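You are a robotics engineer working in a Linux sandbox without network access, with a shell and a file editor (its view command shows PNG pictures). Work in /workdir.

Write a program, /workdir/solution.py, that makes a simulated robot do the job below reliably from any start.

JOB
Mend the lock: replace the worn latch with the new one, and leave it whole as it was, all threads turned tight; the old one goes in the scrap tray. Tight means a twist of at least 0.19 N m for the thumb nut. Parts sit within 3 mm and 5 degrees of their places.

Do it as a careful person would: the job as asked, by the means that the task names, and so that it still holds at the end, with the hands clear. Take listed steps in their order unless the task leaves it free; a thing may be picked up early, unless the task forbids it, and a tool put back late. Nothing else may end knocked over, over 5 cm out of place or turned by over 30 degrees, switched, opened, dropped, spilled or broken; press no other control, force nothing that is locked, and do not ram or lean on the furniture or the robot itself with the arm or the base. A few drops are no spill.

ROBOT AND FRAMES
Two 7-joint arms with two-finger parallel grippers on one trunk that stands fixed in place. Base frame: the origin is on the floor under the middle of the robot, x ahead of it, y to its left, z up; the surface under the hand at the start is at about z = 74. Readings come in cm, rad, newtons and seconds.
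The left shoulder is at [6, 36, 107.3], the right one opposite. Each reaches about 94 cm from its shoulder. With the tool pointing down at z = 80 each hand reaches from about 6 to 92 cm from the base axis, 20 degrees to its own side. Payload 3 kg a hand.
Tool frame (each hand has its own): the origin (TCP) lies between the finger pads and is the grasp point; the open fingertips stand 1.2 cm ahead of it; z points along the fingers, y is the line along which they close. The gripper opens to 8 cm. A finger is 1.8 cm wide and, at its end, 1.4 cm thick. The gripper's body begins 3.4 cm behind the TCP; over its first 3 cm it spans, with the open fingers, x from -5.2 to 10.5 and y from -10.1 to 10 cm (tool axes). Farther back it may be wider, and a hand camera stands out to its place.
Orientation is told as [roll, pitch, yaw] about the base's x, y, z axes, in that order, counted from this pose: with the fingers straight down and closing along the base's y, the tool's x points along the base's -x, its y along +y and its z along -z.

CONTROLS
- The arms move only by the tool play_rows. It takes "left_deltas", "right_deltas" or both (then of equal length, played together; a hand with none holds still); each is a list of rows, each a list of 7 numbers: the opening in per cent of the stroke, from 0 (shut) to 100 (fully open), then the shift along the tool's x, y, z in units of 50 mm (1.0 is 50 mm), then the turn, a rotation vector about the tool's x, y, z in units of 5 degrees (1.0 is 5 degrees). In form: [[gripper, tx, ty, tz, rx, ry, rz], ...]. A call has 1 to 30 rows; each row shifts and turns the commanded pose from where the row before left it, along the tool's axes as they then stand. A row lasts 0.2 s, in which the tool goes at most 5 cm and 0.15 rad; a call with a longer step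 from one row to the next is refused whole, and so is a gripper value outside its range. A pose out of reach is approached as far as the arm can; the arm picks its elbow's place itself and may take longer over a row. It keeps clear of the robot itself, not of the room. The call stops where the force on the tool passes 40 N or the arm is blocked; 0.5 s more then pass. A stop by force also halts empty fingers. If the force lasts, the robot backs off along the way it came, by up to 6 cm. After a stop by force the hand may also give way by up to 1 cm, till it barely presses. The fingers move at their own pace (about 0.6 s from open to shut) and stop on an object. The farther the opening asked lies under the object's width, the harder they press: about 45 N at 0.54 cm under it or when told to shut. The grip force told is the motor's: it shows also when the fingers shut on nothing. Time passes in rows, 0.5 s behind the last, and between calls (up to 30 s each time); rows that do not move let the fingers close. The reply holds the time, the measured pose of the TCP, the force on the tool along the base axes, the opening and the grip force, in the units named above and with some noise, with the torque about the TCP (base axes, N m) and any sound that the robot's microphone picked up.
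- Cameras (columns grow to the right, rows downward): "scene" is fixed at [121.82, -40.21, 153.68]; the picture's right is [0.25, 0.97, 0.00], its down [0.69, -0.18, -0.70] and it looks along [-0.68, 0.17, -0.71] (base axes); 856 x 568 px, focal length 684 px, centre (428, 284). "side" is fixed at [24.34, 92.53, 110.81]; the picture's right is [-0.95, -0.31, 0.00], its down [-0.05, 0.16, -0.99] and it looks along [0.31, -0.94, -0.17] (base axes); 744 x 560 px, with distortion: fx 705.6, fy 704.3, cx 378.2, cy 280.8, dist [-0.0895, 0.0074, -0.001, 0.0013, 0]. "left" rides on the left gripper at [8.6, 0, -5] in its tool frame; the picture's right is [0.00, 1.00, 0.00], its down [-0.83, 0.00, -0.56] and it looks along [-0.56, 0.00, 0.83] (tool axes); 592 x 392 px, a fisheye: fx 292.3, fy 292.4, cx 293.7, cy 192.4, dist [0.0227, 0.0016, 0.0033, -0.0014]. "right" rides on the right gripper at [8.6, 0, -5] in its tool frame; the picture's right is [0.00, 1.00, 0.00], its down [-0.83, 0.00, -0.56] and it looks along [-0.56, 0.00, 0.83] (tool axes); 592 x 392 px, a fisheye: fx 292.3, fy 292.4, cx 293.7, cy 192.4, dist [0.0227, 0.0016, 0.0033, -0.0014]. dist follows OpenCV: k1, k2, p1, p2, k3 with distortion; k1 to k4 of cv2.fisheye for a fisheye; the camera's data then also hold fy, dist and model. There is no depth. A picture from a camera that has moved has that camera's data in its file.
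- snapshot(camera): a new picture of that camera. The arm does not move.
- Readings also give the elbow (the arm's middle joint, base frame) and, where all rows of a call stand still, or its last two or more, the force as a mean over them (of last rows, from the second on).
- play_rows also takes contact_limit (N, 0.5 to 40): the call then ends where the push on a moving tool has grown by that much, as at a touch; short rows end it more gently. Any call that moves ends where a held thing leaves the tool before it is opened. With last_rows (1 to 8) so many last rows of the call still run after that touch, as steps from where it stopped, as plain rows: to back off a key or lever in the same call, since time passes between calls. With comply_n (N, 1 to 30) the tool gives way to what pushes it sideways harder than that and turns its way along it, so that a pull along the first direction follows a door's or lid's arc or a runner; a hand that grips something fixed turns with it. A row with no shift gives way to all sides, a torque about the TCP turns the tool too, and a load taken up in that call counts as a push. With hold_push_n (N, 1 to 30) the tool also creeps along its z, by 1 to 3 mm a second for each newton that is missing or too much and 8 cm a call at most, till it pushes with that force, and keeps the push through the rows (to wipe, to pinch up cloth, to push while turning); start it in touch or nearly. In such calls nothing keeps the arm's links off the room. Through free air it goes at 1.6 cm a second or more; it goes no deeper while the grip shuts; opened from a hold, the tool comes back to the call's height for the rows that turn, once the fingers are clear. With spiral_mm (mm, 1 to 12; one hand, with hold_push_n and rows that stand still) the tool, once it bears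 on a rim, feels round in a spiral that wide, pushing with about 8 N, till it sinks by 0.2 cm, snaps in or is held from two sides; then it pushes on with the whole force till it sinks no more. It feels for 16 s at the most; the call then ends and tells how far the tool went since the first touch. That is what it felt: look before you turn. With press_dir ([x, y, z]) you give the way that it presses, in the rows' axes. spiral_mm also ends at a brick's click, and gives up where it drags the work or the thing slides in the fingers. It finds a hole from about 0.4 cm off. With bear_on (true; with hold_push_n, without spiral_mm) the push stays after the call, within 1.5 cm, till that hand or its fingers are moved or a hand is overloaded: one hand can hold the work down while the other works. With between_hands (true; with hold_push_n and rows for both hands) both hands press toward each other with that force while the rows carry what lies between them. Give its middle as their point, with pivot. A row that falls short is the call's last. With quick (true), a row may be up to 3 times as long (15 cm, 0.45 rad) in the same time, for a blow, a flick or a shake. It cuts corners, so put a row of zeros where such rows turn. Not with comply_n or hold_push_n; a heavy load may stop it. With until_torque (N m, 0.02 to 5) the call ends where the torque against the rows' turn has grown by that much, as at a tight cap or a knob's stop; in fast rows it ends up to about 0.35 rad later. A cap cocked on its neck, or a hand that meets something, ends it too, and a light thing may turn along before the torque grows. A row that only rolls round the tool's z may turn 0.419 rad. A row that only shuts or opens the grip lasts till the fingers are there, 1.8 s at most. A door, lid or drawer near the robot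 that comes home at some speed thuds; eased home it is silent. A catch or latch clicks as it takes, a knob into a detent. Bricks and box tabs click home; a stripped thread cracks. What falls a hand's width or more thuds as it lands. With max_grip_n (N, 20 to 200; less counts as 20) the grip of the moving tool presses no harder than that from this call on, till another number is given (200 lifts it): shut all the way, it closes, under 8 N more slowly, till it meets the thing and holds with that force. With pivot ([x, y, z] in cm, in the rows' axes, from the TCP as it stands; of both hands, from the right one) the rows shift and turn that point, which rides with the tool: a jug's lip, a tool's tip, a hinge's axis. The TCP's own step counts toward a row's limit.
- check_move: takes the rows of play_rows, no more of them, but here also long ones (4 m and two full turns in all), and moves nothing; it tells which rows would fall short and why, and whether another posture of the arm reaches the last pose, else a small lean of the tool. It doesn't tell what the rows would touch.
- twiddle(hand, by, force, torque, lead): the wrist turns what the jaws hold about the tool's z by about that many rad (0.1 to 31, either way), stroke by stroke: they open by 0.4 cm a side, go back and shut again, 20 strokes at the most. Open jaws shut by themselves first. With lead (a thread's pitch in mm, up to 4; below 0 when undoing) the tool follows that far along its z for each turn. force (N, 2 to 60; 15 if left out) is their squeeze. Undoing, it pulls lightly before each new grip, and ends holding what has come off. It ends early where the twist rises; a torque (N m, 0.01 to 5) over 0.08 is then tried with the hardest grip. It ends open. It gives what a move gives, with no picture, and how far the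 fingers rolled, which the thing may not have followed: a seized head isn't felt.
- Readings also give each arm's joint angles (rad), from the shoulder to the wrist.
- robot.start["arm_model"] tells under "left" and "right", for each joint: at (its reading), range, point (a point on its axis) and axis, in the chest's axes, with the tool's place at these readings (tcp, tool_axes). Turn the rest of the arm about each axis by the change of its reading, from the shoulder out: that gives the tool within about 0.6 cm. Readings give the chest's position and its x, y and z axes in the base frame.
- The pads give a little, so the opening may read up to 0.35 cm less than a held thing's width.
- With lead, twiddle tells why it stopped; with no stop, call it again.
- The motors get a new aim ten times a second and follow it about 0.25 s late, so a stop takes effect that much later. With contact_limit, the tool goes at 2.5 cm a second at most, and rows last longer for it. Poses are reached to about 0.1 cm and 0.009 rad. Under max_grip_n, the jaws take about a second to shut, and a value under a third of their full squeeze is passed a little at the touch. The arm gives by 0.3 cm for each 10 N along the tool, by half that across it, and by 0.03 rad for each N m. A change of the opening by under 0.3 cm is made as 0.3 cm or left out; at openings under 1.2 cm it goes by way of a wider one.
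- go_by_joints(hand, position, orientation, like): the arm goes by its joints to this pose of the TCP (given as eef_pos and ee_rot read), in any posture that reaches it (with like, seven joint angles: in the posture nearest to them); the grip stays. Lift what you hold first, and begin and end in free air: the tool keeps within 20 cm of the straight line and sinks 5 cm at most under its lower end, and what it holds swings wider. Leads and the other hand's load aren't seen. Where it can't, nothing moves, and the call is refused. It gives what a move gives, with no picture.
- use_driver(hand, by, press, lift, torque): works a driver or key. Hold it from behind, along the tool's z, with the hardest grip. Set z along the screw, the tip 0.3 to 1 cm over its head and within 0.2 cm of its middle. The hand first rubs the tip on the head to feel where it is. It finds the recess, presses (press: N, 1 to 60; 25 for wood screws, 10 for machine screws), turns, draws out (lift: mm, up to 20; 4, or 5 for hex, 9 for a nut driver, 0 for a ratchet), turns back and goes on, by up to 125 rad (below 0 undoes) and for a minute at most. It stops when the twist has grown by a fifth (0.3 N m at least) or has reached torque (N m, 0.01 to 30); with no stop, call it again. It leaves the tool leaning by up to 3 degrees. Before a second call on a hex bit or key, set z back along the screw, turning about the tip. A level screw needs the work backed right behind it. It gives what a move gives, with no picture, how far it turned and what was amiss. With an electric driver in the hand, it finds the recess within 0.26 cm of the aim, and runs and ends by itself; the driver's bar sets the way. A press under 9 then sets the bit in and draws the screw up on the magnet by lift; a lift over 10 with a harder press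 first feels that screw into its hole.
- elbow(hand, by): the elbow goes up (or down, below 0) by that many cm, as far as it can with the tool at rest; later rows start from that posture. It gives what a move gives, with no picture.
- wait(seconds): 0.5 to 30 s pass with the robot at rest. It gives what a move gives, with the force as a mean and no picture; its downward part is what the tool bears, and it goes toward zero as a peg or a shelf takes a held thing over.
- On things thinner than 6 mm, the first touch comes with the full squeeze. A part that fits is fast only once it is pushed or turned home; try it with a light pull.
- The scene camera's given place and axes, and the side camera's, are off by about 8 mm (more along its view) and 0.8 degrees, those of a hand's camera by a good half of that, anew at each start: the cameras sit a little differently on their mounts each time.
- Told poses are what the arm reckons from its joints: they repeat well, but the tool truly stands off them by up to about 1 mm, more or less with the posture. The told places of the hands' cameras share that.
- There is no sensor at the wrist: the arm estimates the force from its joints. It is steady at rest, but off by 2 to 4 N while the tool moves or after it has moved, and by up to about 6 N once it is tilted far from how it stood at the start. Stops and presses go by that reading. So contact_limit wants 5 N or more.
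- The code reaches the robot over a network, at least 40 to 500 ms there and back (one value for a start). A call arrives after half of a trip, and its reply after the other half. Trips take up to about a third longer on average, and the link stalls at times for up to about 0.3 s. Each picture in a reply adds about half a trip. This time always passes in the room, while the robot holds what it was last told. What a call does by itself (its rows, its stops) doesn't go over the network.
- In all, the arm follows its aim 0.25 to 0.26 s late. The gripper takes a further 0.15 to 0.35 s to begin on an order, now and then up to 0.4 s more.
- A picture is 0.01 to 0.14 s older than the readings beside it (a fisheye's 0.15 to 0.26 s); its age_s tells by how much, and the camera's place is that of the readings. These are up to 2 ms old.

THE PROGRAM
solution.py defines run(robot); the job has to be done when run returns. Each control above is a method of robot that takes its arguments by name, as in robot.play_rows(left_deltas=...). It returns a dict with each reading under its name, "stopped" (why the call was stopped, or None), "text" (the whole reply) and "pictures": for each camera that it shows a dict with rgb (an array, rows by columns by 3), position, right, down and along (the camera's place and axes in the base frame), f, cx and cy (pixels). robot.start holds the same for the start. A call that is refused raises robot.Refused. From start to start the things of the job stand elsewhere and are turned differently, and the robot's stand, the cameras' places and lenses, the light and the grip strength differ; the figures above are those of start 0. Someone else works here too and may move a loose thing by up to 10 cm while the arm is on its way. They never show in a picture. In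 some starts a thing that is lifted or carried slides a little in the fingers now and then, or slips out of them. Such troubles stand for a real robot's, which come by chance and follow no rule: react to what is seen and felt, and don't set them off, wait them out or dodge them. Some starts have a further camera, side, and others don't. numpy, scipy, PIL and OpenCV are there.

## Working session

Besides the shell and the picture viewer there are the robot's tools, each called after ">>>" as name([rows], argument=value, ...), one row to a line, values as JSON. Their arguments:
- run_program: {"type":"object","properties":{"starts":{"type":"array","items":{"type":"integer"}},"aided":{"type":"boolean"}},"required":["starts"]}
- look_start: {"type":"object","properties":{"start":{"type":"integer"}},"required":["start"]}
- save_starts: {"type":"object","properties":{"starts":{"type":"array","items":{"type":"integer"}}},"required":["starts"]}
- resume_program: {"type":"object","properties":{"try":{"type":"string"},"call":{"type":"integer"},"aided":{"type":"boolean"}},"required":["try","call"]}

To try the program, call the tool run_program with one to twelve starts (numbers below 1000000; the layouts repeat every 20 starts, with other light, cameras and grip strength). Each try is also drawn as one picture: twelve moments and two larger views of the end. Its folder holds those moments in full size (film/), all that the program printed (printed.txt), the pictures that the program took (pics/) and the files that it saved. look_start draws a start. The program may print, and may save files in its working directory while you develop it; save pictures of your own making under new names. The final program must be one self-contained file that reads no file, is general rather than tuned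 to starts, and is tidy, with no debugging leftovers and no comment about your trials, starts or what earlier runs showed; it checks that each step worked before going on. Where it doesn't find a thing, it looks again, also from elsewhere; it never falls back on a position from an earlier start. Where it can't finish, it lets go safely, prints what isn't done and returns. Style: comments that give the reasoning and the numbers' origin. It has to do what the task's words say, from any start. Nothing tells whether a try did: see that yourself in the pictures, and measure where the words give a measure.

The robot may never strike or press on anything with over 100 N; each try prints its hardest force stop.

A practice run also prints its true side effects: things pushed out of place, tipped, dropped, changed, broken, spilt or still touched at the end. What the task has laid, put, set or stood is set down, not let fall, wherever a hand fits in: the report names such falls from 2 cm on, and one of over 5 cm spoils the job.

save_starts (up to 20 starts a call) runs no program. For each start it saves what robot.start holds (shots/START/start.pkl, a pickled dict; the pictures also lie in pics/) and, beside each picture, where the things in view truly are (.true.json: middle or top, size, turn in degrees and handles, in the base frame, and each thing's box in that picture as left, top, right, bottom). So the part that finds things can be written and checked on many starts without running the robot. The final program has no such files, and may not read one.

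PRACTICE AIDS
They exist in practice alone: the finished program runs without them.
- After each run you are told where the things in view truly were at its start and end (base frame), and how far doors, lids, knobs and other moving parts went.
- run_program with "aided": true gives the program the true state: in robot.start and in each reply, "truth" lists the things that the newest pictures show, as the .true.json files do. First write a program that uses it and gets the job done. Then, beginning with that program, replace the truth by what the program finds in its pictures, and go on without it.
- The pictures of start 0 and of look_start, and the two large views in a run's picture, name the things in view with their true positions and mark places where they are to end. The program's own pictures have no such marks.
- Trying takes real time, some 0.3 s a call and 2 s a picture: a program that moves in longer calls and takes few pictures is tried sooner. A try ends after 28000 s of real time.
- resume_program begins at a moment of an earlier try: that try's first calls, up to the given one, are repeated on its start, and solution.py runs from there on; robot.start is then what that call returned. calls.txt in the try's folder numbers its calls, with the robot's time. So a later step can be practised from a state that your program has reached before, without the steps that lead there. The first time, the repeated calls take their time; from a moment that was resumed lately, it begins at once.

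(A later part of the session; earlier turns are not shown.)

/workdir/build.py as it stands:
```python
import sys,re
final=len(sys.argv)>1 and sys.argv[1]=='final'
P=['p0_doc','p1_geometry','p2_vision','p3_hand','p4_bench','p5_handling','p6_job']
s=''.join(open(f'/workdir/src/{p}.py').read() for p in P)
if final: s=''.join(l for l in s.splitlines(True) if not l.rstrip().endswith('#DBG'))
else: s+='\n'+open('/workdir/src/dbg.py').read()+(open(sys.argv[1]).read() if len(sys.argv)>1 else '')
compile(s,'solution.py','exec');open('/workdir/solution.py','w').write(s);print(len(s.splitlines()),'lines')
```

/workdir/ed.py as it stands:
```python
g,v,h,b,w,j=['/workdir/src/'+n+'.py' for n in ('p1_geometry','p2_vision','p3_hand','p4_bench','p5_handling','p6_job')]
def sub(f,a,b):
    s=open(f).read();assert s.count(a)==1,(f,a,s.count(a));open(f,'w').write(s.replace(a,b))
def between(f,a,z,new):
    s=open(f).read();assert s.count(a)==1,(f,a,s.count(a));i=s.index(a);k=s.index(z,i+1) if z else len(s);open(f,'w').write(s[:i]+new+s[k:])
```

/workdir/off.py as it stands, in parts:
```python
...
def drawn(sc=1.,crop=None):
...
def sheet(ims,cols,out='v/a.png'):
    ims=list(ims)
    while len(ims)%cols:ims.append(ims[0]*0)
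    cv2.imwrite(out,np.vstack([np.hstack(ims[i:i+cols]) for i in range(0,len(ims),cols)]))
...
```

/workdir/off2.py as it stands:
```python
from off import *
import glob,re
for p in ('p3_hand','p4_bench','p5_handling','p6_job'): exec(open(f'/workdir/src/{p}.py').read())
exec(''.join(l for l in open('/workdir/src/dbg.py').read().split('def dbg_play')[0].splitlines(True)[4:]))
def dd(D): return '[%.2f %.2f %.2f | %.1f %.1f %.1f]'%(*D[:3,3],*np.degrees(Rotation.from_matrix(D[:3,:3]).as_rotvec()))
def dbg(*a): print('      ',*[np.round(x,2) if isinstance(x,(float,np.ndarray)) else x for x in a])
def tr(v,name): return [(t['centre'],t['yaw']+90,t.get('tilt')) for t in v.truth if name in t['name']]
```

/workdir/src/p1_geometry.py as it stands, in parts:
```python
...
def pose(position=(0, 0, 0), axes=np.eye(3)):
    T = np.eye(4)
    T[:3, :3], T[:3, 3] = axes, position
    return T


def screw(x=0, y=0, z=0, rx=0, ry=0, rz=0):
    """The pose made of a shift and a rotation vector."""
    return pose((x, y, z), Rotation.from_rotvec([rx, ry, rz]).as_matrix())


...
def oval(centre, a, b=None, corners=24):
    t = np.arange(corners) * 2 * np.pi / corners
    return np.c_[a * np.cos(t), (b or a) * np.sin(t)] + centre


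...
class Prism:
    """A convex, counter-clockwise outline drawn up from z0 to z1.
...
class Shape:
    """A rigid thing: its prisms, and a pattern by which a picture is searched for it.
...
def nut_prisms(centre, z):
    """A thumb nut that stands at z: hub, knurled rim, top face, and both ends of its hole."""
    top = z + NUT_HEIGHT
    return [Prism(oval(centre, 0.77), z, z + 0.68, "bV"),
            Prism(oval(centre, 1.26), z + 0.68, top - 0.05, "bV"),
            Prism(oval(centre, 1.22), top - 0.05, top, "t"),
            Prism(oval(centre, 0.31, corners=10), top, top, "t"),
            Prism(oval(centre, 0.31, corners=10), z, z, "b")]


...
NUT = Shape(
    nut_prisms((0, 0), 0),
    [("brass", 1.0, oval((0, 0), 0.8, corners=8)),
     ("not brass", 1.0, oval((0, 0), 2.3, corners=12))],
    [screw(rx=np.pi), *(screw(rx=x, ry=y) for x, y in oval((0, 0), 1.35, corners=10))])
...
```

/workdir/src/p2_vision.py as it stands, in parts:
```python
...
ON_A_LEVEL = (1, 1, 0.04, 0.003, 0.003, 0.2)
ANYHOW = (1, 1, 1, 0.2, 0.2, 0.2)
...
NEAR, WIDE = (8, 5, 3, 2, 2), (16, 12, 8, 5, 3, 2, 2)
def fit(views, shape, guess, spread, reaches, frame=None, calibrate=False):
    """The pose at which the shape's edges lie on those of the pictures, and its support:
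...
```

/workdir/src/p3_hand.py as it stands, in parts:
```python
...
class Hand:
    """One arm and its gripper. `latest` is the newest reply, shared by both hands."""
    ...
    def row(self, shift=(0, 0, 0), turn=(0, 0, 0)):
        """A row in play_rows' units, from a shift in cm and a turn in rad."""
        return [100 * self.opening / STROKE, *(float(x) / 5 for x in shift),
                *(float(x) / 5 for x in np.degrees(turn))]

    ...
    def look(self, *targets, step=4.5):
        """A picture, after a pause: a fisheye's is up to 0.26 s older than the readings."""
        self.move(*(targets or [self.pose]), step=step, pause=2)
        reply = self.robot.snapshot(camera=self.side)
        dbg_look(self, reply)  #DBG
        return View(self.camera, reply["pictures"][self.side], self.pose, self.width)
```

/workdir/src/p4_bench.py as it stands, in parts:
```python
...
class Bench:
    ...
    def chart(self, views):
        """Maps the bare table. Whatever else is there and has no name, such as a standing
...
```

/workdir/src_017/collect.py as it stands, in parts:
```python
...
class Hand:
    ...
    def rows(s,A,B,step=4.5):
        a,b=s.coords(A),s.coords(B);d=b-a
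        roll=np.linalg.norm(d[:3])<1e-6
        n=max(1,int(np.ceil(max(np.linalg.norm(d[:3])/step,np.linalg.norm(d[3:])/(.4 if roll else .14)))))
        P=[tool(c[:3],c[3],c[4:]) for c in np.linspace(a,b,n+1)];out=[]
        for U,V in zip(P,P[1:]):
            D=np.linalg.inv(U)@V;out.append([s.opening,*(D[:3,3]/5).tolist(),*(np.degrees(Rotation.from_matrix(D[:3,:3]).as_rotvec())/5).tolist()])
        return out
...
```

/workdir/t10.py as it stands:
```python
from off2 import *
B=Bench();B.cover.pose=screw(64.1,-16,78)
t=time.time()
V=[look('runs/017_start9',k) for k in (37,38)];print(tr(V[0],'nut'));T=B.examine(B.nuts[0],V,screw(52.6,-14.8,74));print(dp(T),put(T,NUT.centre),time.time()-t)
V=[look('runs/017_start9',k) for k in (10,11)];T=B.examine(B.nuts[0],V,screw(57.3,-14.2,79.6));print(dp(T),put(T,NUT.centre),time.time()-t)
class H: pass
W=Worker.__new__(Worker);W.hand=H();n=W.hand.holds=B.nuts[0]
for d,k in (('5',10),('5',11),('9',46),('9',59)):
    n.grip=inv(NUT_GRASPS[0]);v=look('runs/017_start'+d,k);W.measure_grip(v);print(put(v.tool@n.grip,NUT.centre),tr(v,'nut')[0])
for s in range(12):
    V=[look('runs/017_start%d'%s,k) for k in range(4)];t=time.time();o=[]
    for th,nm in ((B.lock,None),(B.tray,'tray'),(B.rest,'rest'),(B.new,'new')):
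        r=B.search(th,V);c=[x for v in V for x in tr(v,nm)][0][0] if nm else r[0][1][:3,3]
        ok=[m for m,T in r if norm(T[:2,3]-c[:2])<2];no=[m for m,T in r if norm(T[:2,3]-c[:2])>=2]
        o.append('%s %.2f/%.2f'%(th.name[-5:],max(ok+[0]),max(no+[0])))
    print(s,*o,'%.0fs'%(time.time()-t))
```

View /workdir/v/a.png

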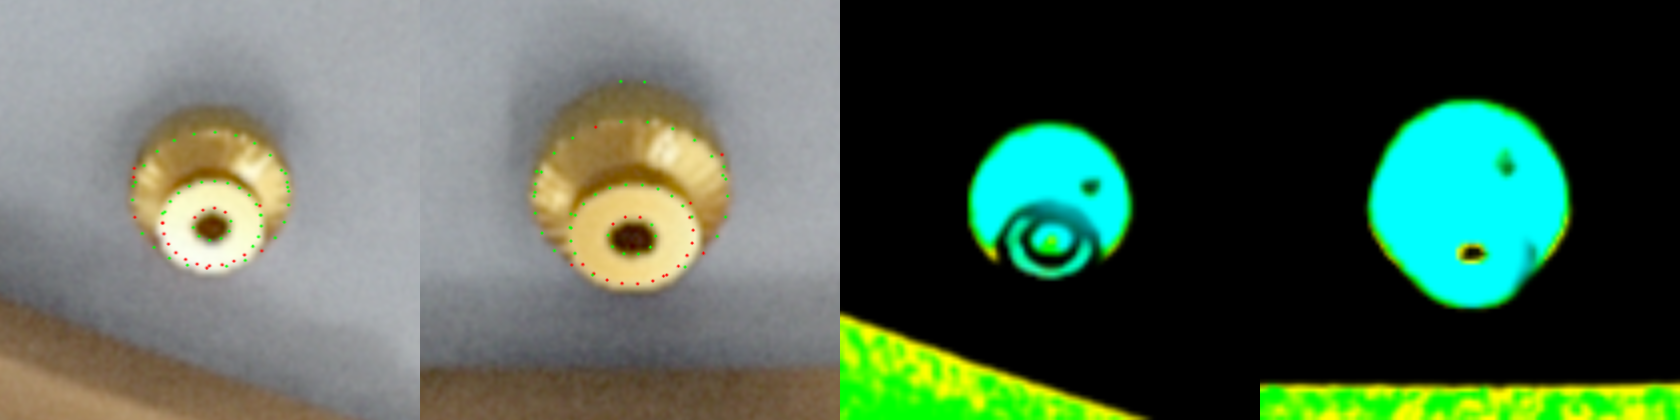

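```bash
cd /workdir && cat > t11.py <<'E'
from off2 import *
def mk(rh,hole,z1,r1):
    c=(0,0);return Shape([Prism(oval(c,rh),0,z1,'bV'),Prism(oval(c,r1),z1,1.75,'TbV'),Prism(oval(c,1.22),1.75,1.8,'t'),Prism(oval(c,.31,corners=10),1.8,1.8,'t'),Prism(oval(c,hole,corners=10),0,0,'b')])
A=[[look('runs/017_start9',k) for k in ks] for ks in ((37,38),(44,45),(11,36))]
fl=NUT.tumbles[1]
def ev(p):
    S=mk(*p);r=[fit(V,S,screw(53.08,-14.75,74)@fl,(.3,.3,.03,.01,.01,.01),NEAR)[1] for V in A];return np.mean(r)
p=[.85,.25,.68,1.26]
for it in range(2):
  for i,d in enumerate((.02,.02,.06,.02)):
    c=[(ev(q),q) for q in [p[:i]+[p[i]+k*d]+p[i+1:] for k in (-2,-1,0,1,2)]];print([round(x[0],2) for x in c]);p=max(c)[1]
print(p)
S=mk(*p);fit(A[0],S,screw(53.08,-14.75,74)@fl,(.3,.3,.03,.01,.01,.01),NEAR);ims=drawn(4,(420,420))
V=[look('runs/017_start9',k) for k in (36,37)];print(fit(V,S,screw(47.1,-19,74),ON_A_LEVEL,NEAR)[1],fit(V,NUT,screw(47.1,-19,74),ON_A_LEVEL,NEAR)[1])
v=look('runs/017_start5',10);print(fit([v],S,screw(49.9,-19.1,75.4),ANYHOW,NEAR)[1]);ims+=drawn(4,(420,420))
sheet(ims,3)
E
python3 t11.py
```

```text
[np.float64(0.81), np.float64(0.83), np.float64(0.82), np.float64(0.75), np.float64(0.67)]
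[np.float64(0.78), np.float64(0.82), np.float64(0.83), np.float64(0.84), np.float64(0.85)]
[np.float64(0.78), np.float64(0.82), np.float64(0.85), np.float64(0.86), np.float64(0.87)]
[np.float64(0.83), np.float64(0.86), np.float64(0.87), np.float64(0.86), np.float64(0.8)]
[np.float64(0.8), np.float64(0.85), np.float64(0.87), np.float64(0.86), np.float64(0.79)]
[np.float64(0.86), np.float64(0.86), np.float64(0.87), np.float64(0.86), np.float64(0.84)]
[np.float64(0.85), np.float64(0.86), np.float64(0.87), np.float64(0.86), np.float64(0.84)]
[np.float64(0.83), np.float64(0.86), np.float64(0.87), np.float64(0.86), np.float64(0.8)]
[0.83, 0.29, 0.8, 1.26]
0.84375 0.7959183673469388
0.7959183673469388
```

View /workdir/v/a.png

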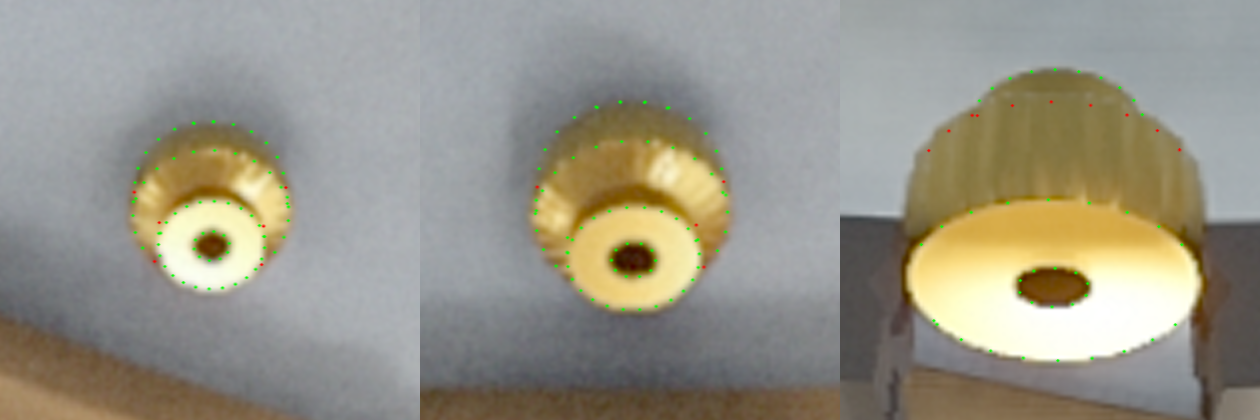

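```bash
cd /workdir && python3 - <<'E'
from ed import *
sub(g,'''Prism(oval(centre, 0.77), z, z + 0.68, "bV"),
            Prism(oval(centre, 1.26), z + 0.68, top - 0.05, "bV"),''','''Prism(oval(centre, 0.83), z, z + 0.72, "bV"),
            Prism(oval(centre, 1.26), z + 0.72, top - 0.05, "TbV"),''')
sub(g,'Prism(oval(centre, 0.31, corners=10), z, z, "b")','Prism(oval(centre, 0.29, corners=10), z, z, "b")')
E
cat > x_slip.py <<'E'

_play=Hand.play;_S={'cur':None,'left':None,'n':{}}
def _slip_play(self,rows,**o):
    if 'rng' not in _S:_S['rng']=np.random.default_rng(int(abs(sum(self.robot.start['right_eef_pos']))*1000)+SEED)
    R=_S['rng'];t=self.holds
    if t is not _S['cur']:
        _S['cur']=t;_S['left']=None
        if t and _S['n'].get(t.name,0)<MOST[t.name] and R.random()<.6:_S['left']=int(R.integers(3,32))
    if t and _S['left'] is not None and not o and len(rows)>4 and self.pose[2,3]>77:
        if _S['left']<len(rows)-3:
            i=_S['left'];op=100*(self.width+.9)/8;_S['n'][t.name]=_S['n'].get(t.name,0)+1
            rr=rows[:i]+[[op,*r[1:]] for r in rows[i:i+3]]+[[op,0,0,0,0,0,0]]*2
            self.holds=None;_play(self,rr);self.holds=t;dbg('DROP',t.name);_S['left']=None
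            return _play(self,[self.row()])
        _S['left']-=len(rows)-3
    return _play(self,rows,**o)
Hand.play=_slip_play
SEED=0;MOST={'thumb nut':3,'cover':2,'worn latch':1,'new latch':2}
E
python3 t10.py | head -12; python3 build.py x_slip.py
```

```text
[([53.0, -14.8, 74.9], -59.0, 180), ([47.1, -19.0, 74.9], -24.0, 0)]
          expected thumb nut (53.14 -14.72 75.78 y-0.1 t178.6) 0.9
          flat (53.24 -14.68 74.00 y179.7 t0.0) 0.44
(53.14 -14.72 75.78 y-0.1 t178.6) [ 53.164 -14.711  74.877] 0.3407127857208252
          expected thumb nut None 0
          searched thumb nut (60.33 -21.92 78.34 y0.0 t1.3) 0.93
          flat (60.32 -21.94 78.30 y0.0 t0.0) 0.95
(60.32 -21.94 78.30 y0.0 t0.0) [ 60.319 -21.936  79.203] 3.1807024478912354
          grip thumb nut (50.02 -19.05 75.40 y20.9 t0.4) change [0.03 -0.00 1.22 | 0.0 -0.6 0.0] support 0.28 0.96 SLID
[ 50.018 -19.05   76.299] ([50.0, -19.0, 76.2], -33.0, 0)
          grip thumb nut (50.03 -19.04 75.30 y21.3 t0.9) change [0.03 -0.00 1.23 | 0.0 -0.5 0.0] support 0.35 0.94 SLID
[ 50.019 -19.044  76.2  ] ([50.0, -19.0, 76.2], -27.0, 0)
1559 lines
```

>>> run_program(starts=[12,13,15,16,17,18,19,11], aided=true)

```text
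start 12: the program ran to its end; ended at 524 s after 308 calls; force stops 0; side effects: none; picture: runs/018_start12/film.png
truly, at the start (base frame, cm): new latch middle [59.2, 13.3, 74.8], turned 56.0 degrees; lock cover middle [59.0, -16.0, 79.0], turned -90.0 degrees; thumb nut middle [58.6, -12.6, 79.2], turned -90.0 degrees; thumb nut middle [55.2, -22.0, 79.2], turned -90.0 degrees; worn latch middle [61.2, -12.8, 77.0], turned -90.0 degrees; lock scrap top [74.2, 8.9, 74.4], turned -124.0 degrees; cover rest middle [62.0, -40.5, 74.6], turned -90.0 degrees; scrap tray middle [74.2, 8.9, 75.5], turned -124.0 degrees; leaflet middle [91.2, -30.8, 87.3], turned -84.0 degrees
truly, at the end (base frame, cm): new latch middle [59.2, 13.3, 74.8], turned 56.0 degrees; lock cover middle [62.0, -40.6, 76.2], turned -90.0 degrees; thumb nut middle [44.0, -16.0, 74.9], turned -119.0 degrees; thumb nut middle [42.0, -24.7, 74.9], turned -178.0 degrees; worn latch middle [61.2, -12.8, 77.0], turned -90.0 degrees; lock scrap top [74.2, 8.9, 74.4], turned -124.0 degrees; cover rest middle [62.0, -40.5, 74.6], turned -90.0 degrees; oat flaker middle [56.0, -92.2, 101.8], turned 0.0 degrees
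Trouble: the thumb nut slipped out of the fingers.
Trouble: the left hand did not get where it was sent (None).
Trouble: the left hand did not get where it was sent (None).
Trouble: the left hand did not get where it was sent (None).
Trouble: the left hand did not get where it was sent (None).
Trouble: the left hand did not get where it was sent (None).
Trouble: the left hand did not get where it was sent (None).
Trouble: the left hand did not get where it was sent (None).
Trouble: the left hand did not get where it was sent (None).
Trouble: the left hand did not get where it was sent (None).
Trouble: the left hand did not get where it was sent (None).
Trouble: the left hand did not get where it was sent (None).
Trouble: the left hand did not get where it was sent (None).
Trouble: the left hand did not get where it was sent (None).
Trouble: the left hand did not get where it was sent (None).
Stopped: too many attempts failed. Not done: put the worn latch in the scrap tray; fit the new latch; put the cover on; screw the first thumb nut on; screw the second thumb nut on.

start 13: the program ran to its end; ended at 1315 s after 747 calls; force stops 0; side effects: none; picture: runs/018_start13/film.png
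truly, at the start (base frame, cm): new latch middle [39.7, -4.3, 74.8], turned -129.0 degrees; lock cover middle [59.0, -11.0, 79.0], turned -90.0 degrees; thumb nut middle [58.6, -7.6, 79.2], turned -90.0 degrees; thumb nut middle [55.2, -17.0, 79.2], turned -90.0 degrees; worn latch middle [61.2, -7.8, 77.0], turned -90.0 degrees; lock scrap top [58.5, 17.9, 74.4], turned 109.0 degrees; scrap tray middle [58.5, 17.9, 75.5], turned 109.0 degrees; cover rest middle [62.0, -35.5, 74.6], turned -90.0 degrees
truly, at the end (base frame, cm): new latch middle [61.2, -7.9, 77.0], turned -90.0 degrees; lock cover middle [59.0, -11.0, 79.0], turned -90.0 degrees; thumb nut middle [58.6, -7.6, 79.2], turned 149.0 degrees; thumb nut middle [55.2, -17.0, 79.2], turned 33.0 degrees; worn latch middle [58.6, 17.2, 75.2], turned -58.0 degrees; lock scrap top [58.5, 18.1, 74.4], turned 108.0 degrees; oat flaker middle [56.0, -87.3, 101.8], turned 0.0 degrees; cover rest middle [62.0, -35.5, 74.6], turned -90.0 degrees
Trouble: the fingers got no hold of the worn latch.
Trouble: the fingers got no hold of the worn latch.
Trouble: the fingers got no hold of the worn latch.
Trouble: the fingers got no hold of the worn latch.
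Trouble: the worn latch slipped out of the fingers.
Trouble: the thumb nut slipped out of the fingers.
Trouble: the thumb nut slipped out of the fingers.
Trouble: the thumb nut slipped out of the fingers.
The lock is mended.

start 15: the program ran to its end; ended at 553 s after 352 calls; force stops 0; side effects: none; picture: runs/018_start15/film.png
truly, at the start (base frame, cm): new latch middle [57.7, 10.8, 74.8], turned -91.0 degrees; lock cover middle [59.0, -16.0, 79.0], turned -90.0 degrees; thumb nut middle [58.6, -12.6, 79.2], turned -90.0 degrees; thumb nut middle [55.2, -22.0, 79.2], turned -90.0 degrees; worn latch middle [61.2, -12.8, 77.0], turned -90.0 degrees; lock scrap top [74.8, 2.7, 74.4], turned -88.0 degrees; cover rest middle [62.0, -40.5, 74.6], turned -90.0 degrees; scrap tray middle [74.8, 2.7, 75.5], turned -88.0 degrees
truly, at the end (base frame, cm): new latch middle [57.7, 10.8, 74.8], turned -91.0 degrees; lock cover middle [62.0, -40.5, 76.2], turned -90.0 degrees; thumb nut middle [38.0, -1.0, 74.9], turned 61.0 degrees; thumb nut middle [49.6, -22.1, 74.9], turned -23.0 degrees; worn latch middle [61.2, -12.8, 77.0], turned -90.0 degrees; lock scrap top [74.8, 2.7, 74.4], turned -88.0 degrees; cover rest middle [62.0, -40.5, 74.6], turned -90.0 degrees; oat flaker middle [56.0, -92.2, 101.8], turned 0.0 degrees
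Trouble: the thumb nut slipped out of the fingers.
Trouble: the thumb nut slipped out of the fingers.
Trouble: the fingers got no hold of the worn latch.
Trouble: the fingers got no hold of the worn latch.
Trouble: the left hand did not get where it was sent (None).
Trouble: the left hand did not get where it was sent (None).
Trouble: the left hand did not get where it was sent (None).
Trouble: the left hand did not get where it was sent (None).
Trouble: the left hand did not get where it was sent (None).
Trouble: the left hand did not get where it was sent (None).
Trouble: the left hand did not get where it was sent (None).
Trouble: the left hand did not get where it was sent (None).
Trouble: the left hand did not get where it was sent (None).
Trouble: the left hand did not get where it was sent (None).
Trouble: the left hand did not get where it was sent (None).
Trouble: the left hand did not get where it was sent (None).
Stopped: too many attempts failed. Not done: put the worn latch in the scrap tray; fit the new latch; put the cover on; screw the first thumb nut on; screw the second thumb nut on.

start 16: the program ran to its end; ended at 1279 s after 680 calls; force stops 1, the hardest at 40 N; side effects: none; picture: runs/018_start16/film.png
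truly, at the start (base frame, cm): new latch middle [51.1, 7.1, 74.8], turned 158.0 degrees; lock cover middle [59.0, -11.0, 79.0], turned -90.0 degrees; thumb nut middle [58.6, -7.6, 79.2], turned -90.0 degrees; thumb nut middle [55.2, -17.0, 79.2], turned -90.0 degrees; worn latch middle [61.2, -7.8, 77.0], turned -90.0 degrees; lock scrap top [75.9, 12.0, 74.4], turned -92.0 degrees; cover rest middle [62.0, -35.5, 74.6], turned -90.0 degrees; scrap tray middle [75.9, 12.0, 75.5], turned -92.0 degrees; leaflet middle [89.5, -24.1, 87.3], turned -104.0 degrees
truly, at the end (base frame, cm): new latch middle [61.2, -7.8, 77.0], turned -90.0 degrees; lock cover middle [59.1, -11.0, 79.0], turned -90.0 degrees; thumb nut middle [58.6, -7.6, 79.2], turned -66.0 degrees; thumb nut middle [55.2, -17.0, 79.2], turned 74.0 degrees; worn latch middle [76.0, 11.3, 75.2], turned -77.0 degrees; lock scrap top [75.9, 12.0, 74.4], turned -92.0 degrees; oat flaker middle [56.0, -87.2, 101.8], turned 0.0 degrees; cover rest middle [62.0, -35.5, 74.6], turned -90.0 degrees
Trouble: the thumb nut slipped out of the fingers.
Trouble: the fingers got no hold of the worn latch.
Trouble: the fingers got no hold of the worn latch.
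Trouble: the thumb nut slipped out of the fingers.
Trouble: the thumb nut slipped out of the fingers.
Trouble: the thumb nut slipped out of the fingers.
The lock is mended.

start 17: the program ran to its end; ended at 1610 s after 791 calls; force stops 0; side effects: none; picture: runs/018_start17/film.png
truly, at the start (base frame, cm): new latch middle [55.3, 10.0, 74.8], turned -107.0 degrees; lock cover middle [59.0, -11.0, 79.0], turned -90.0 degrees; thumb nut middle [58.6, -7.6, 79.2], turned -90.0 degrees; thumb nut middle [55.2, -17.0, 79.2], turned -90.0 degrees; worn latch middle [61.2, -7.8, 77.0], turned -90.0 degrees; lock scrap top [73.5, 15.7, 74.4], turned -68.0 degrees; cover rest middle [62.0, -35.5, 74.6], turned -90.0 degrees; scrap tray middle [73.5, 15.7, 75.5], turned -68.0 degrees; leaflet middle [88.5, -22.8, 87.3], turned -75.0 degrees
truly, at the end (base frame, cm): new latch middle [61.2, -7.8, 77.0], turned -90.0 degrees; lock cover middle [59.1, -11.0, 79.0], turned -90.0 degrees; thumb nut middle [58.6, -7.6, 79.2], turned -78.0 degrees; thumb nut middle [55.2, -17.0, 79.2], turned 39.0 degrees; worn latch middle [72.5, 16.5, 75.2], turned -53.0 degrees; lock scrap top [73.5, 15.7, 74.4], turned -68.0 degrees; oat flaker middle [56.0, -87.3, 101.8], turned 0.0 degrees; cover rest middle [62.0, -35.5, 74.6], turned -90.0 degrees
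Trouble: the thumb nut slipped out of the fingers.
Trouble: the thumb nut slipped out of the fingers.
Trouble: the thumb nut slipped out of the fingers.
Trouble: the fingers got no hold of the worn latch.
Trouble: the fingers got no hold of the worn latch.
Trouble: the cover slipped out of the fingers.
Trouble: the cover slipped out of the fingers.
Trouble: the thumb nut sits askew in the fingers.
Trouble: the thumb nut slipped out of the fingers.
The lock is mended.

start 18: the program ran to its end; ended at 1513 s after 856 calls; force stops 1, the hardest at 40 N; side effects: none; picture: runs/018_start18/film.png
truly, at the start (base frame, cm): new latch middle [36.2, 1.8, 74.8], turned 162.0 degrees; lock cover middle [59.0, -11.0, 79.0], turned -90.0 degrees; thumb nut middle [58.6, -7.6, 79.2], turned -90.0 degrees; thumb nut middle [55.2, -17.0, 79.2], turned -90.0 degrees; worn latch middle [61.2, -7.8, 77.0], turned -90.0 degrees; lock scrap top [61.4, 25.1, 74.4], turned 155.0 degrees; cover rest middle [62.0, -35.5, 74.6], turned -90.0 degrees; scrap tray middle [61.4, 25.1, 75.5], turned 155.0 degrees
truly, at the end (base frame, cm): new latch middle [61.2, -7.9, 77.0], turned -90.0 degrees; lock cover middle [59.0, -11.0, 79.0], turned -90.0 degrees; thumb nut middle [58.6, -7.6, 79.2], turned -125.0 degrees; thumb nut middle [55.2, -17.0, 79.2], turned 34.0 degrees; worn latch middle [60.8, 26.2, 75.2], turned -54.0 degrees; lock scrap top [61.4, 25.1, 74.4], turned 155.0 degrees; oat flaker middle [56.0, -87.3, 101.8], turned 0.0 degrees; cover rest middle [62.0, -35.5, 74.6], turned -90.0 degrees
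Trouble: the thumb nut slipped out of the fingers.
Trouble: the cover slipped out of the fingers.
Trouble: the fingers got no hold of the worn latch.
Trouble: the fingers got no hold of the worn latch.
Trouble: the worn latch slipped out of the fingers.
Trouble: the new latch slipped out of the fingers.
Trouble: the right hand did not get where it was sent (stopped in row 2 (right hand): the force on the tool passed its limit at 40 N (the readings are from after the stop); the commanded pose is now the measured one).
Trouble: the thumb nut slipped out of the fingers.
Trouble: the fingers got no hold of the thumb nut.
Trouble: the thumb nut slipped out of the fingers.
Trouble: the right hand did not get where it was sent (stopped in row 15 (right hand): the arm was blocked (forearm on something outside); the commanded pose is now the measured one).
Trouble: the thumb nut slipped out of the fingers.
The lock is mended.

start 19: the program ran to its end; ended at 1404 s after 790 calls; force stops 0; side effects: none; picture: runs/018_start19/film.png
truly, at the start (base frame, cm): new latch middle [37.8, 6.9, 74.8], turned 173.0 degrees; lock cover middle [59.0, -11.0, 79.0], turned -90.0 degrees; thumb nut middle [58.6, -7.6, 79.2], turned -90.0 degrees; thumb nut middle [55.2, -17.0, 79.2], turned -90.0 degrees; worn latch middle [61.2, -7.8, 77.0], turned -90.0 degrees; lock scrap top [70.9, 16.2, 74.4], turned -57.0 degrees; cover rest middle [62.0, -35.5, 74.6], turned -90.0 degrees; leaflet middle [84.3, -22.4, 87.3], turned -79.0 degrees; scrap tray middle [70.9, 16.2, 75.5], turned -57.0 degrees
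truly, at the end (base frame, cm): new latch middle [61.2, -7.8, 77.0], turned -90.0 degrees; lock cover middle [59.1, -11.0, 79.0], turned -90.0 degrees; thumb nut middle [58.6, -7.6, 79.2], turned -49.0 degrees; thumb nut middle [55.2, -17.0, 79.2], turned -60.0 degrees; worn latch middle [71.5, 15.3, 75.2], turned -43.0 degrees; lock scrap top [70.9, 16.2, 74.4], turned -57.0 degrees; oat flaker middle [56.0, -87.3, 101.8], turned 0.0 degrees; cover rest middle [62.0, -35.5, 74.6], turned -90.0 degrees
Trouble: the thumb nut slipped out of the fingers.
Trouble: the thumb nut slipped out of the fingers.
Trouble: the fingers got no hold of the worn latch.
Trouble: the fingers got no hold of the worn latch.
Trouble: the fingers got no hold of the worn latch.
Trouble: the fingers got no hold of the worn latch.
Trouble: the thumb nut slipped out of the fingers.
The lock is mended.

start 11: the program ran to its end; ended at 1570 s after 853 calls; force stops 0; side effects: none; picture: runs/018_start11/film.png
truly, at the start (base frame, cm): new latch middle [54.7, 17.0, 74.8], turned 31.0 degrees; lock cover middle [64.0, -6.0, 79.0], turned -90.0 degrees; thumb nut middle [63.6, -2.6, 79.2], turned -90.0 degrees; thumb nut middle [60.2, -12.0, 79.2], turned -90.0 degrees; worn latch middle [66.2, -2.8, 77.0], turned -90.0 degrees; lock scrap top [77.8, 15.3, 74.4], turned -101.0 degrees; scrap tray middle [77.8, 15.3, 75.5], turned -101.0 degrees; cover rest middle [67.0, -30.5, 74.6], turned -90.0 degrees
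truly, at the end (base frame, cm): new latch middle [66.2, -2.9, 77.0], turned -90.0 degrees; lock cover middle [64.0, -6.1, 79.0], turned -91.0 degrees; thumb nut middle [63.6, -2.6, 79.2], turned -45.0 degrees; thumb nut middle [60.2, -12.0, 79.2], turned 68.0 degrees; worn latch middle [77.1, 16.1, 75.2], turned -87.0 degrees; lock scrap top [77.8, 15.3, 74.4], turned -101.0 degrees; oat flaker middle [61.0, -82.3, 101.8], turned 0.0 degrees
Trouble: the fingers got no hold of the worn latch.
Trouble: the fingers got no hold of the worn latch.
Trouble: the new latch slipped out of the fingers.
Trouble: the new latch sits askew in the fingers.
Trouble: the new latch slipped out of the fingers.
Trouble: the thumb nut slipped out of the fingers.
Trouble: the thumb nut slipped out of the fingers.
Trouble: the thumb nut slipped out of the fingers.
Trouble: the thumb nut slipped out of the fingers.
Trouble: the thumb nut slipped out of the fingers.
The lock is mended.
```

```bash
cd /workdir && grep -m1 -B9 "no hold of the worn" runs/018_start19/log.txt | cut -c1-175; grep -E "plan worn" runs/018_start1[259]/log.txt | cut -c1-170 | head -12;  grep -m1 -B4 "left hand did not" runs/018_start12/log.txt | cut -c1-175
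```

```text
 608.3   #347 l 1  [51.46, -4.39, 103.99] [0.002, 0.0, -0.726] F [-0.4, 0.8, 2.5] tz 0.02 w 7.99 0.0 j 0.819 0.164  
 611.4   #348 l 12  [61.13, -12.21, 84.55] [-0.002, 0.003, -1.569] F [0.1, 0.1, 1.5] tz -0.01 w 7.99 0.0 j 0.691 -0.529  
 611.4   #349 LOOK 52 new l[37.8, 6.9, 74.8] y263.0 t0 lock [62.0, -35.6, 76.2] y0.0 t0 thumb[44.1, -4.0, 74.9] y-21.0 t0 thumb[38.1, -10.0, 74.9] y193.0 t0 worn [61.2, -7.8, 
 611.4    recognise worn latch (61.11 -7.87 76.20 y0.0 t0.0) 0.923
 613.1   #350 l 1  [61.12, -12.21, 84.57] [-0.002, 0.003, -1.569] F [0.1, 0.1, 1.5] tz -0.01 w 1.66 0.1 j 0.691 -0.529  
 614.4   #351 l 3  [61.2, -12.23, 80.23] [0.0, -0.002, -1.578] F [-0.7, 0.2, 2.7] tz 0.18 w 1.66 0.1 j 0.654 -0.531  
 615.3   #352 l 1  [61.08, -12.27, 80.1] [0.0, -0.002, -1.569] F [-0.7, 0.6, 2.4] tz 0.22 w 1.66 0.0 j 0.653 -0.52  
 617.1   #353 l 13 {'contact_limit': 6} [61.08, -12.25, 79.54] [0.0, -0.002, -1.569] F [-0.9, -0.5, 2.9] tz 0.22 w 1.66 0.0 j 0.646 -0.52 STOP stopped in row 6 (left hand): th
 618.4   #354 l 10 {'contact_limit': 6} [61.08, -12.24, 79.54] [0.0, -0.002, -1.569] F [-0.6, -0.3, 2.5] tz 0.17 w 1.66 0.0 j 0.646 -0.522 STOP stopped in row 3 (left hand): t
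 618.4 TROUBLE the fingers got no hold of the worn latch
runs/018_start12/log.txt: 438.5 plan worn latch (61.24 -12.82 76.21 y0.0 t0.0) cost 5.044 left [0.00 -3.00 1.45 | 0.0 0.0 -90.0] stop None
runs/018_start15/log.txt: 426.1 plan worn latch (61.23 -12.90 76.20 y-0.2 t0.0) cost 4.421 right [0.00 -4.40 1.45 | 0.0 0.0 90.0] stop None
runs/018_start15/log.txt: 455.1 plan worn latch (61.22 -12.88 76.21 y-0.0 t0.0) cost 4.808 right [0.00 -3.00 1.45 | 0.0 0.0 90.0] stop None
runs/018_start15/log.txt: 486.0 plan worn latch (61.21 -12.88 76.20 y-0.1 t0.0) cost 5.236 left [0.00 -3.00 1.45 | 0.0 0.0 -90.0] stop None
runs/018_start19/log.txt: 573.9 plan worn latch (61.18 -7.85 76.20 y-0.1 t0.0) cost 8.003 left [0.00 -4.40 1.45 | 0.0 0.0 -90.0] stop None
runs/018_start19/log.txt: 640.8 plan worn latch (61.14 -7.90 76.20 y0.0 t0.0) cost 7.861 left [0.00 -3.00 1.45 | 0.0 0.0 -90.0] stop None
runs/018_start19/log.txt: 675.1 plan worn latch (61.13 -7.89 76.20 y-0.0 t0.0) cost 8.593 left [0.00 -4.40 1.45 | 0.0 0.0 -90.0] stop None
runs/018_start19/log.txt: 711.1 plan worn latch (61.15 -7.90 76.20 y0.1 t0.0) cost 10.325 right [0.00 -4.40 1.45 | 0.0 0.0 90.0] stop (56.00 11.00 74.00 y90.0 t0.0)
runs/018_start19/log.txt: 752.6 plan worn latch (61.17 -7.83 76.20 y-0.1 t0.0) cost 10.811 left [0.00 -1.60 1.45 | 0.0 0.0 -90.0] stop None
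 438.5 plan worn latch (61.24 -12.82 76.21 y0.0 t0.0) cost 5.044 left [0.00 -3.00 1.45 | 0.0 0.0 -90.0] stop None
 444.3   #237 r 18  [40.01, -49.98, 106.07] [0.0, 0.003, 0.0] F [-1.1, 1.2, -1.4] tz 0.14 w 7.97 0.0 j 0.445 -0.623  
 449.4   #238 l 30  [22.16, 41.91, 103.95] [-0.002, 0.0, 0.093] F [-1.4, -0.6, -0.5] tz 0.06 w 7.99 0.2 j 0.623 -1.012  
 450.4   #239 l 11  [22.15, 41.86, 104.0] [-0.002, 0.0, 0.093] F [-0.9, -1.4, -1.6] tz 0.15 w 7.99 0.1 j 0.621 -1.011  
 450.4 TROUBLE the left hand did not get where it was sent (None)
```

```bash
cd /workdir && grep -B5 -A2 "passed its limit" runs/018_start16/log.txt | cut -c1-165; echo; grep -B6 "passed its limit\|was blocked" runs/018_start18/log.txt | grep -v TROUBLE| cut -c1-185
```

```text
 203.5   #105 r 3  [58.65, -7.49, 82.96] [0.0, -0.002, -1.255] F [-2.1, 1.0, 2.8] tz 0.12 w 4.0 0.1 j 0.311 1.937  
 206.8   #106 r 13 {'contact_limit': 6} [58.71, -7.56, 80.51] [0.002, 0.0, -1.257] F [-2.5, 1.5, 1.2] tz 0.04 w 4.0 0.1 j 0.19 1.883  
 208.3   #107 r 1  [58.7, -7.55, 80.5] [0.0, -0.002, -1.257] F [-2.5, 1.5, 1.2] tz 0.05 w 3.6 0.1 j 0.19 1.885  
 209.2   #108 r 1  [58.67, -7.51, 80.36] [0.002, -0.002, -1.257] F [-2.5, 1.2, 1.4] tz 0.01 w 3.6 0.2 j 0.19 1.887  
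 210.6   #109 r 1  [58.65, -7.53, 80.36] [0.0, -0.002, -1.257] F [-3.4, 0.9, 1.8] tz 0.01 w 2.51 47.5 j 0.19 1.887  
 211.8   #110 r 13  [58.65, -7.52, 80.35] [0.002, -0.007, -0.745] F [-1.2, -0.2, 2.0] tz -0.04 w 2.48 47.8 j 0.274 1.442 STOP stopped in row 3 (right hand): the forc
 213.2   #111 r 3  [58.67, -7.53, 80.53] [0.002, -0.005, -0.745] F [-0.9, -0.2, 1.2] tz 0.02 w 2.48 47.6 j 0.278 1.436  stops so far: 1, the hardest at 40 N
 214.1   #112 r 1  [58.66, -7.51, 80.33] [0.002, -0.005, -0.745] F [-0.8, -0.1, 2.5] tz 0.08 w 2.48 47.6 j 0.276 1.438  stops so far: 1, the hardest at 40 N

 755.9   #419 r 1  [61.14, -9.53, 79.78] [0.003, -0.009, 1.569] F [0.3, -0.3, -0.9] tz -0.03 w 0.95 34.7 j 0.766 -0.618  
 757.5   #420 r 13 {'contact_limit': 6} [61.15, -9.53, 79.44] [0.005, -0.007, 1.571] F [-0.1, -0.4, -0.7] tz -0.19 w 0.95 34.5 j 0.759 -0.616 STOP stopped in row 5 (right hand): the for
 760.9   #421 r 12 {'contact_limit': 6} [61.22, -9.48, 77.65] [0.002, -0.005, 1.578] F [-0.9, 1.2, 0.0] tz -0.08 w 0.95 35.3 j 0.728 -0.609 STOP stopped in row 12 (right hand): the forc
 762.3   #422 r 3 {'contact_limit': 6} [61.22, -9.48, 77.65] [0.002, -0.007, 1.571] F [-0.2, 0.6, 1.4] tz -0.03 w 0.95 35.1 j 0.726 -0.606 STOP stopped in row 3 (right hand): the force 
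 762.3    work in 0.032 [0.043, 0.032]
 763.8   #423 r 1  [61.23, -9.49, 77.65] [0.002, -0.005, 1.571] F [-0.1, 0.5, 0.6] tz -0.03 w 1.65 0.0 j 0.726 -0.606  
 764.8   #424 r 3  [61.09, -9.54, 78.24] [0.002, -0.007, 1.571] F [0.9, 0.8, -0.7] tz -0.24 w 1.65 0.0 j 0.735 -0.609 STOP stopped in row 2 (right hand): the force on the tool passed it
--
1053.1   #586 r 1  [41.71, -31.07, 77.52] [0.005, 0.766, 3.101] F [1.2, 0.0, 2.5] tz -0.07 w 4.0 0.1 j -2.162 -0.611  stops so far: 1, the hardest at 40 N
1056.3   #587 r 13 {'contact_limit': 6} [43.39, -31.1, 75.68] [-0.002, 0.773, 3.096] F [2.4, 1.0, 2.3] tz -0.18 w 4.0 0.0 j -2.257 -0.642  stops so far: 1, the hardest at 40 N
1057.2   #588 r 1  [43.47, -31.22, 75.77] [-0.003, 0.773, 3.096] F [1.6, 1.0, 1.3] tz -0.23 w 4.0 0.1 j -2.253 -0.642  stops so far: 1, the hardest at 40 N
1058.0   #589 r 1  [43.4, -31.13, 75.78] [0.005, 0.766, 3.102] F [2.1, 1.1, 1.6] tz -0.28 w 4.0 0.0 j -2.251 -0.649  stops so far: 1, the hardest at 40 N
1059.5   #590 r 1  [43.39, -31.13, 75.74] [0.005, 0.766, 3.102] F [2.0, 2.4, 3.0] tz -0.35 w 2.52 34.7 j -2.253 -0.651  stops so far: 1, the hardest at 40 N
1061.7   #591 r 8 {'contact_limit': 20} [43.37, -31.14, 78.74] [0.005, 0.766, 3.102] F [-0.5, 0.0, -0.3] tz -0.32 w 2.52 34.4 j -2.133 -0.607  stops so far: 1, the hardest at 40 N
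1066.0   #592 r 24  [41.97, -40.16, 78.5] [-0.529, -0.131, 1.522] F [0.5, -2.5, 1.3] tz -0.19 w 2.52 34.9 j -2.098 0.194 STOP stopped in row 15 (right hand): the arm was blocked (forear
```

```bash
cd /workdir && for s in 12 13 15 16 17 18 19 11; do echo "== $s  j3 range: $(grep -o ' j [-0-9.]* ' runs/018_start$s/log.txt | awk '{if($2<a)a=$2; if($2>b)b=$2}END{print a,b}')"; grep -E "stand up" runs/018_start$s/log.txt | sed -E 's/np.float64//g; s/array//g; s/([0-9]\.[0-9]{2})[0-9]+(e-[0-9]+)?/\1/g' | cut -c1-170; done; python3 - <<'E'
import cv2,numpy as np
cv2.imwrite('/workdir/v/a.png',np.hstack([cv2.imread(f'/workdir/runs/018_start{s}/chart.png') for s in (12,15)]))
E
```

```text
== 12  j3 range: -0.264 1.066
== 13  j3 range: -0.272 1.04
 952.8 stand up (43.78 -7.04 74.61 y-8.5 t53.6) 0.40 (43.96 7.99 74.28 y-47.6 t9.4) ((1.04), ([0., 0.])) ((0.15), ([-0.12,  0.76]))
== 15  j3 range: -0.342 1.042
 177.3 stand up (54.38 -12.72 78.30 y0.7 t0.0) 0.0 (38.00 -1.00 74.00 y49.4 t0.0) ((0.68), ([0., 0.])) ((1.53), ([0., 0.]))
== 16  j3 range: -0.204 1.129
1002.7 stand up (45.03 -16.64 74.54 y-35.8 t49.8) 0.30 (40.91 -21.97 74.29 y-35.1 t5.7) ((-0.19), ([0., 0.])) ((-0.31), ([0.24, 0.73]))
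== 17  j3 range: -0.833 1.501
 235.3 stand up (47.19 -7.51 75.80 y0.1 t179.7) 3.15 (44.06 -10.01 75.76 y-73.3 t111.5) ((0.72), ([ 0.27, -0.31])) ((-0.09), ([0.07, 0.76]))
 279.1 stand up (44.93 -10.02 75.03 y-86.6 t90.7) 0.85 (40.99 -10.02 74.42 y-121.9 t22.5) ((-3.04), ([ 0.07, -0.76])) ((1.33), ([ 0.40, -0.09]))
 333.4 stand up (43.53 -6.93 75.77 y1.7 t179.1) 3.14 (44.07 -7.00 75.76 y53.5 t110.9) ((-0.46), ([-0.18 , -0.37])) ((-0.04), ([0.03, 0.76]))
 384.5 stand up (41.66 -6.88 75.76 y-0.5 t179.5) 3.15 (38.06 -7.00 75.76 y30.7 t111.3) ((-0.20), ([-0.08, -0.41 ])) ((0.03), ([-0.02,  0.76]))
1132.2 stand up (50.94 2.45 75.84 y1.1 t178.7) 3.13 (43.92 -4.01 75.76 y-113.4 t110.7) ((2.48), ([-0.46, -0.61 ])) ((2.25), ([ 9.47, -4.20]))
1180.5 stand up (42.62 -4.31 74.62 y19.3 t52.5) 0.37 (41.01 13.94 74.28 y-77.2 t8.4) ((-3.02), ([-0., -0.])) ((1.66), ([-0.76, -0.06]))
== 18  j3 range: -2.257 1.628
 872.9 stand up (45.23 -15.68 75.28 y60.5 t90.9) 0.83 (49.97 -31.00 74.43 y-152.6 t22.7) ((2.58), ([-0.40, -0.65])) ((0.11), ([ 0.04, -0.41]))
 899.3 stand up (45.21 -15.69 75.29 y58.0 t90.0) 2.34 (47.00 -37.00 74.42 y59.8 t21.9) ((-0.56), ([-0.22, -0.35 ])) ((0.67), ([-0.48,  0.60]))
1002.5 stand up (45.24 -30.53 75.84 y1.2 t179.5) 3.15 (44.06 -30.99 75.76 y-75.9 t111.3) ((1.28), ([ 0.40, -0.11])) ((0.13), ([-0.10,  0.76]))
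1039.7 stand up (44.74 -31.24 75.26 y88.1 t90.6) 0.82 (40.98 -46.01 74.42 y-139.0 t22.4) ((3.07), ([-0.05, -0.76])) ((0.42), ([ 0.17, -0.38]))
1093.8 stand up (39.78 -38.69 75.34 y30.2 t91.2) 0.84 (40.97 -46.01 74.43 y-98.2 t23.0) ((2.08), ([-0.67, -0.37])) ((0.42), ([ 0.17, -0.38]))
== 19  j3 range: -0.244 1.384
 214.9 stand up (55.52 -8.13 78.31 y-0.5 t0.0) 0.0 (44.00 -4.00 74.00 y-140.3 t0.0) ((2.43), ([0., 0.])) ((-0.00), ([0., 0.]))
 421.5 stand up (41.29 -17.21 75.73 y0.5 t179.2) 3.14 (44.06 -18.97 75.76 y-80.9 t111.0) ((2.22), ([0.33, 0.25])) ((0.42), ([-0.31,  0.70]))
 461.2 stand up (45.08 -18.38 74.39 y-40.8 t46.4) 0.21 (37.84 -10.00 74.30 y-47.6 t2.3) ((0.28), ([0., 0.])) ((-0.01), ([0.01, 0.76]))
 971.3 stand up (47.52 -5.50 75.74 y-1.2 t179.3) 3.18 (43.94 -4.01 75.79 y128.7 t112.4) ((-2.71), ([ 0.31, -0.70])) ((-0.00), ([-9.94, -4.19]))
1013.6 stand up (42.60 -4.05 74.64 y-7.9 t54.1) 0.41 (43.97 -1.00 74.27 y161.4 t10.0) ((-2.70), ([-0., -0.])) ((0.04), ([-0.03,  0.76]))
== 11  j3 range: -0.251 1.508
 882.1 stand up (54.72 -3.42 75.22 y-94.7 t91.0) 0.83 (47.04 -1.00 74.43 y-16.7 t22.9) ((-0.01), ([-0.00, -0.41 ])) ((0.00), ([-0.00,  0.76]))
 916.4 stand up (47.74 -1.10 75.28 y-74.1 t91.2) 0.84 (41.04 2.00 74.43 y-12.0 t23.0) ((0.34), ([ 0.14, -0.39])) ((0.12), ([-0.09,  0.76 ]))
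1000.9 stand up (52.47 0.04 75.79 y-0.1 t178.9) 3.16 (50.07 -0.98 75.78 y-61.2 t111.8) ((0.57), ([ 0.22, -0.35])) ((-0.02), ([0.02, 0.76]))
1039.9 stand up (51.46 -1.22 74.73 y-16.2 t59.1) 0.47 (47.57 -1.00 74.38 y160.9 t9.1) ((-2.82), ([ 0.23, -0.73])) ((0.00), ([ 0.00, -0.41 ]))
```

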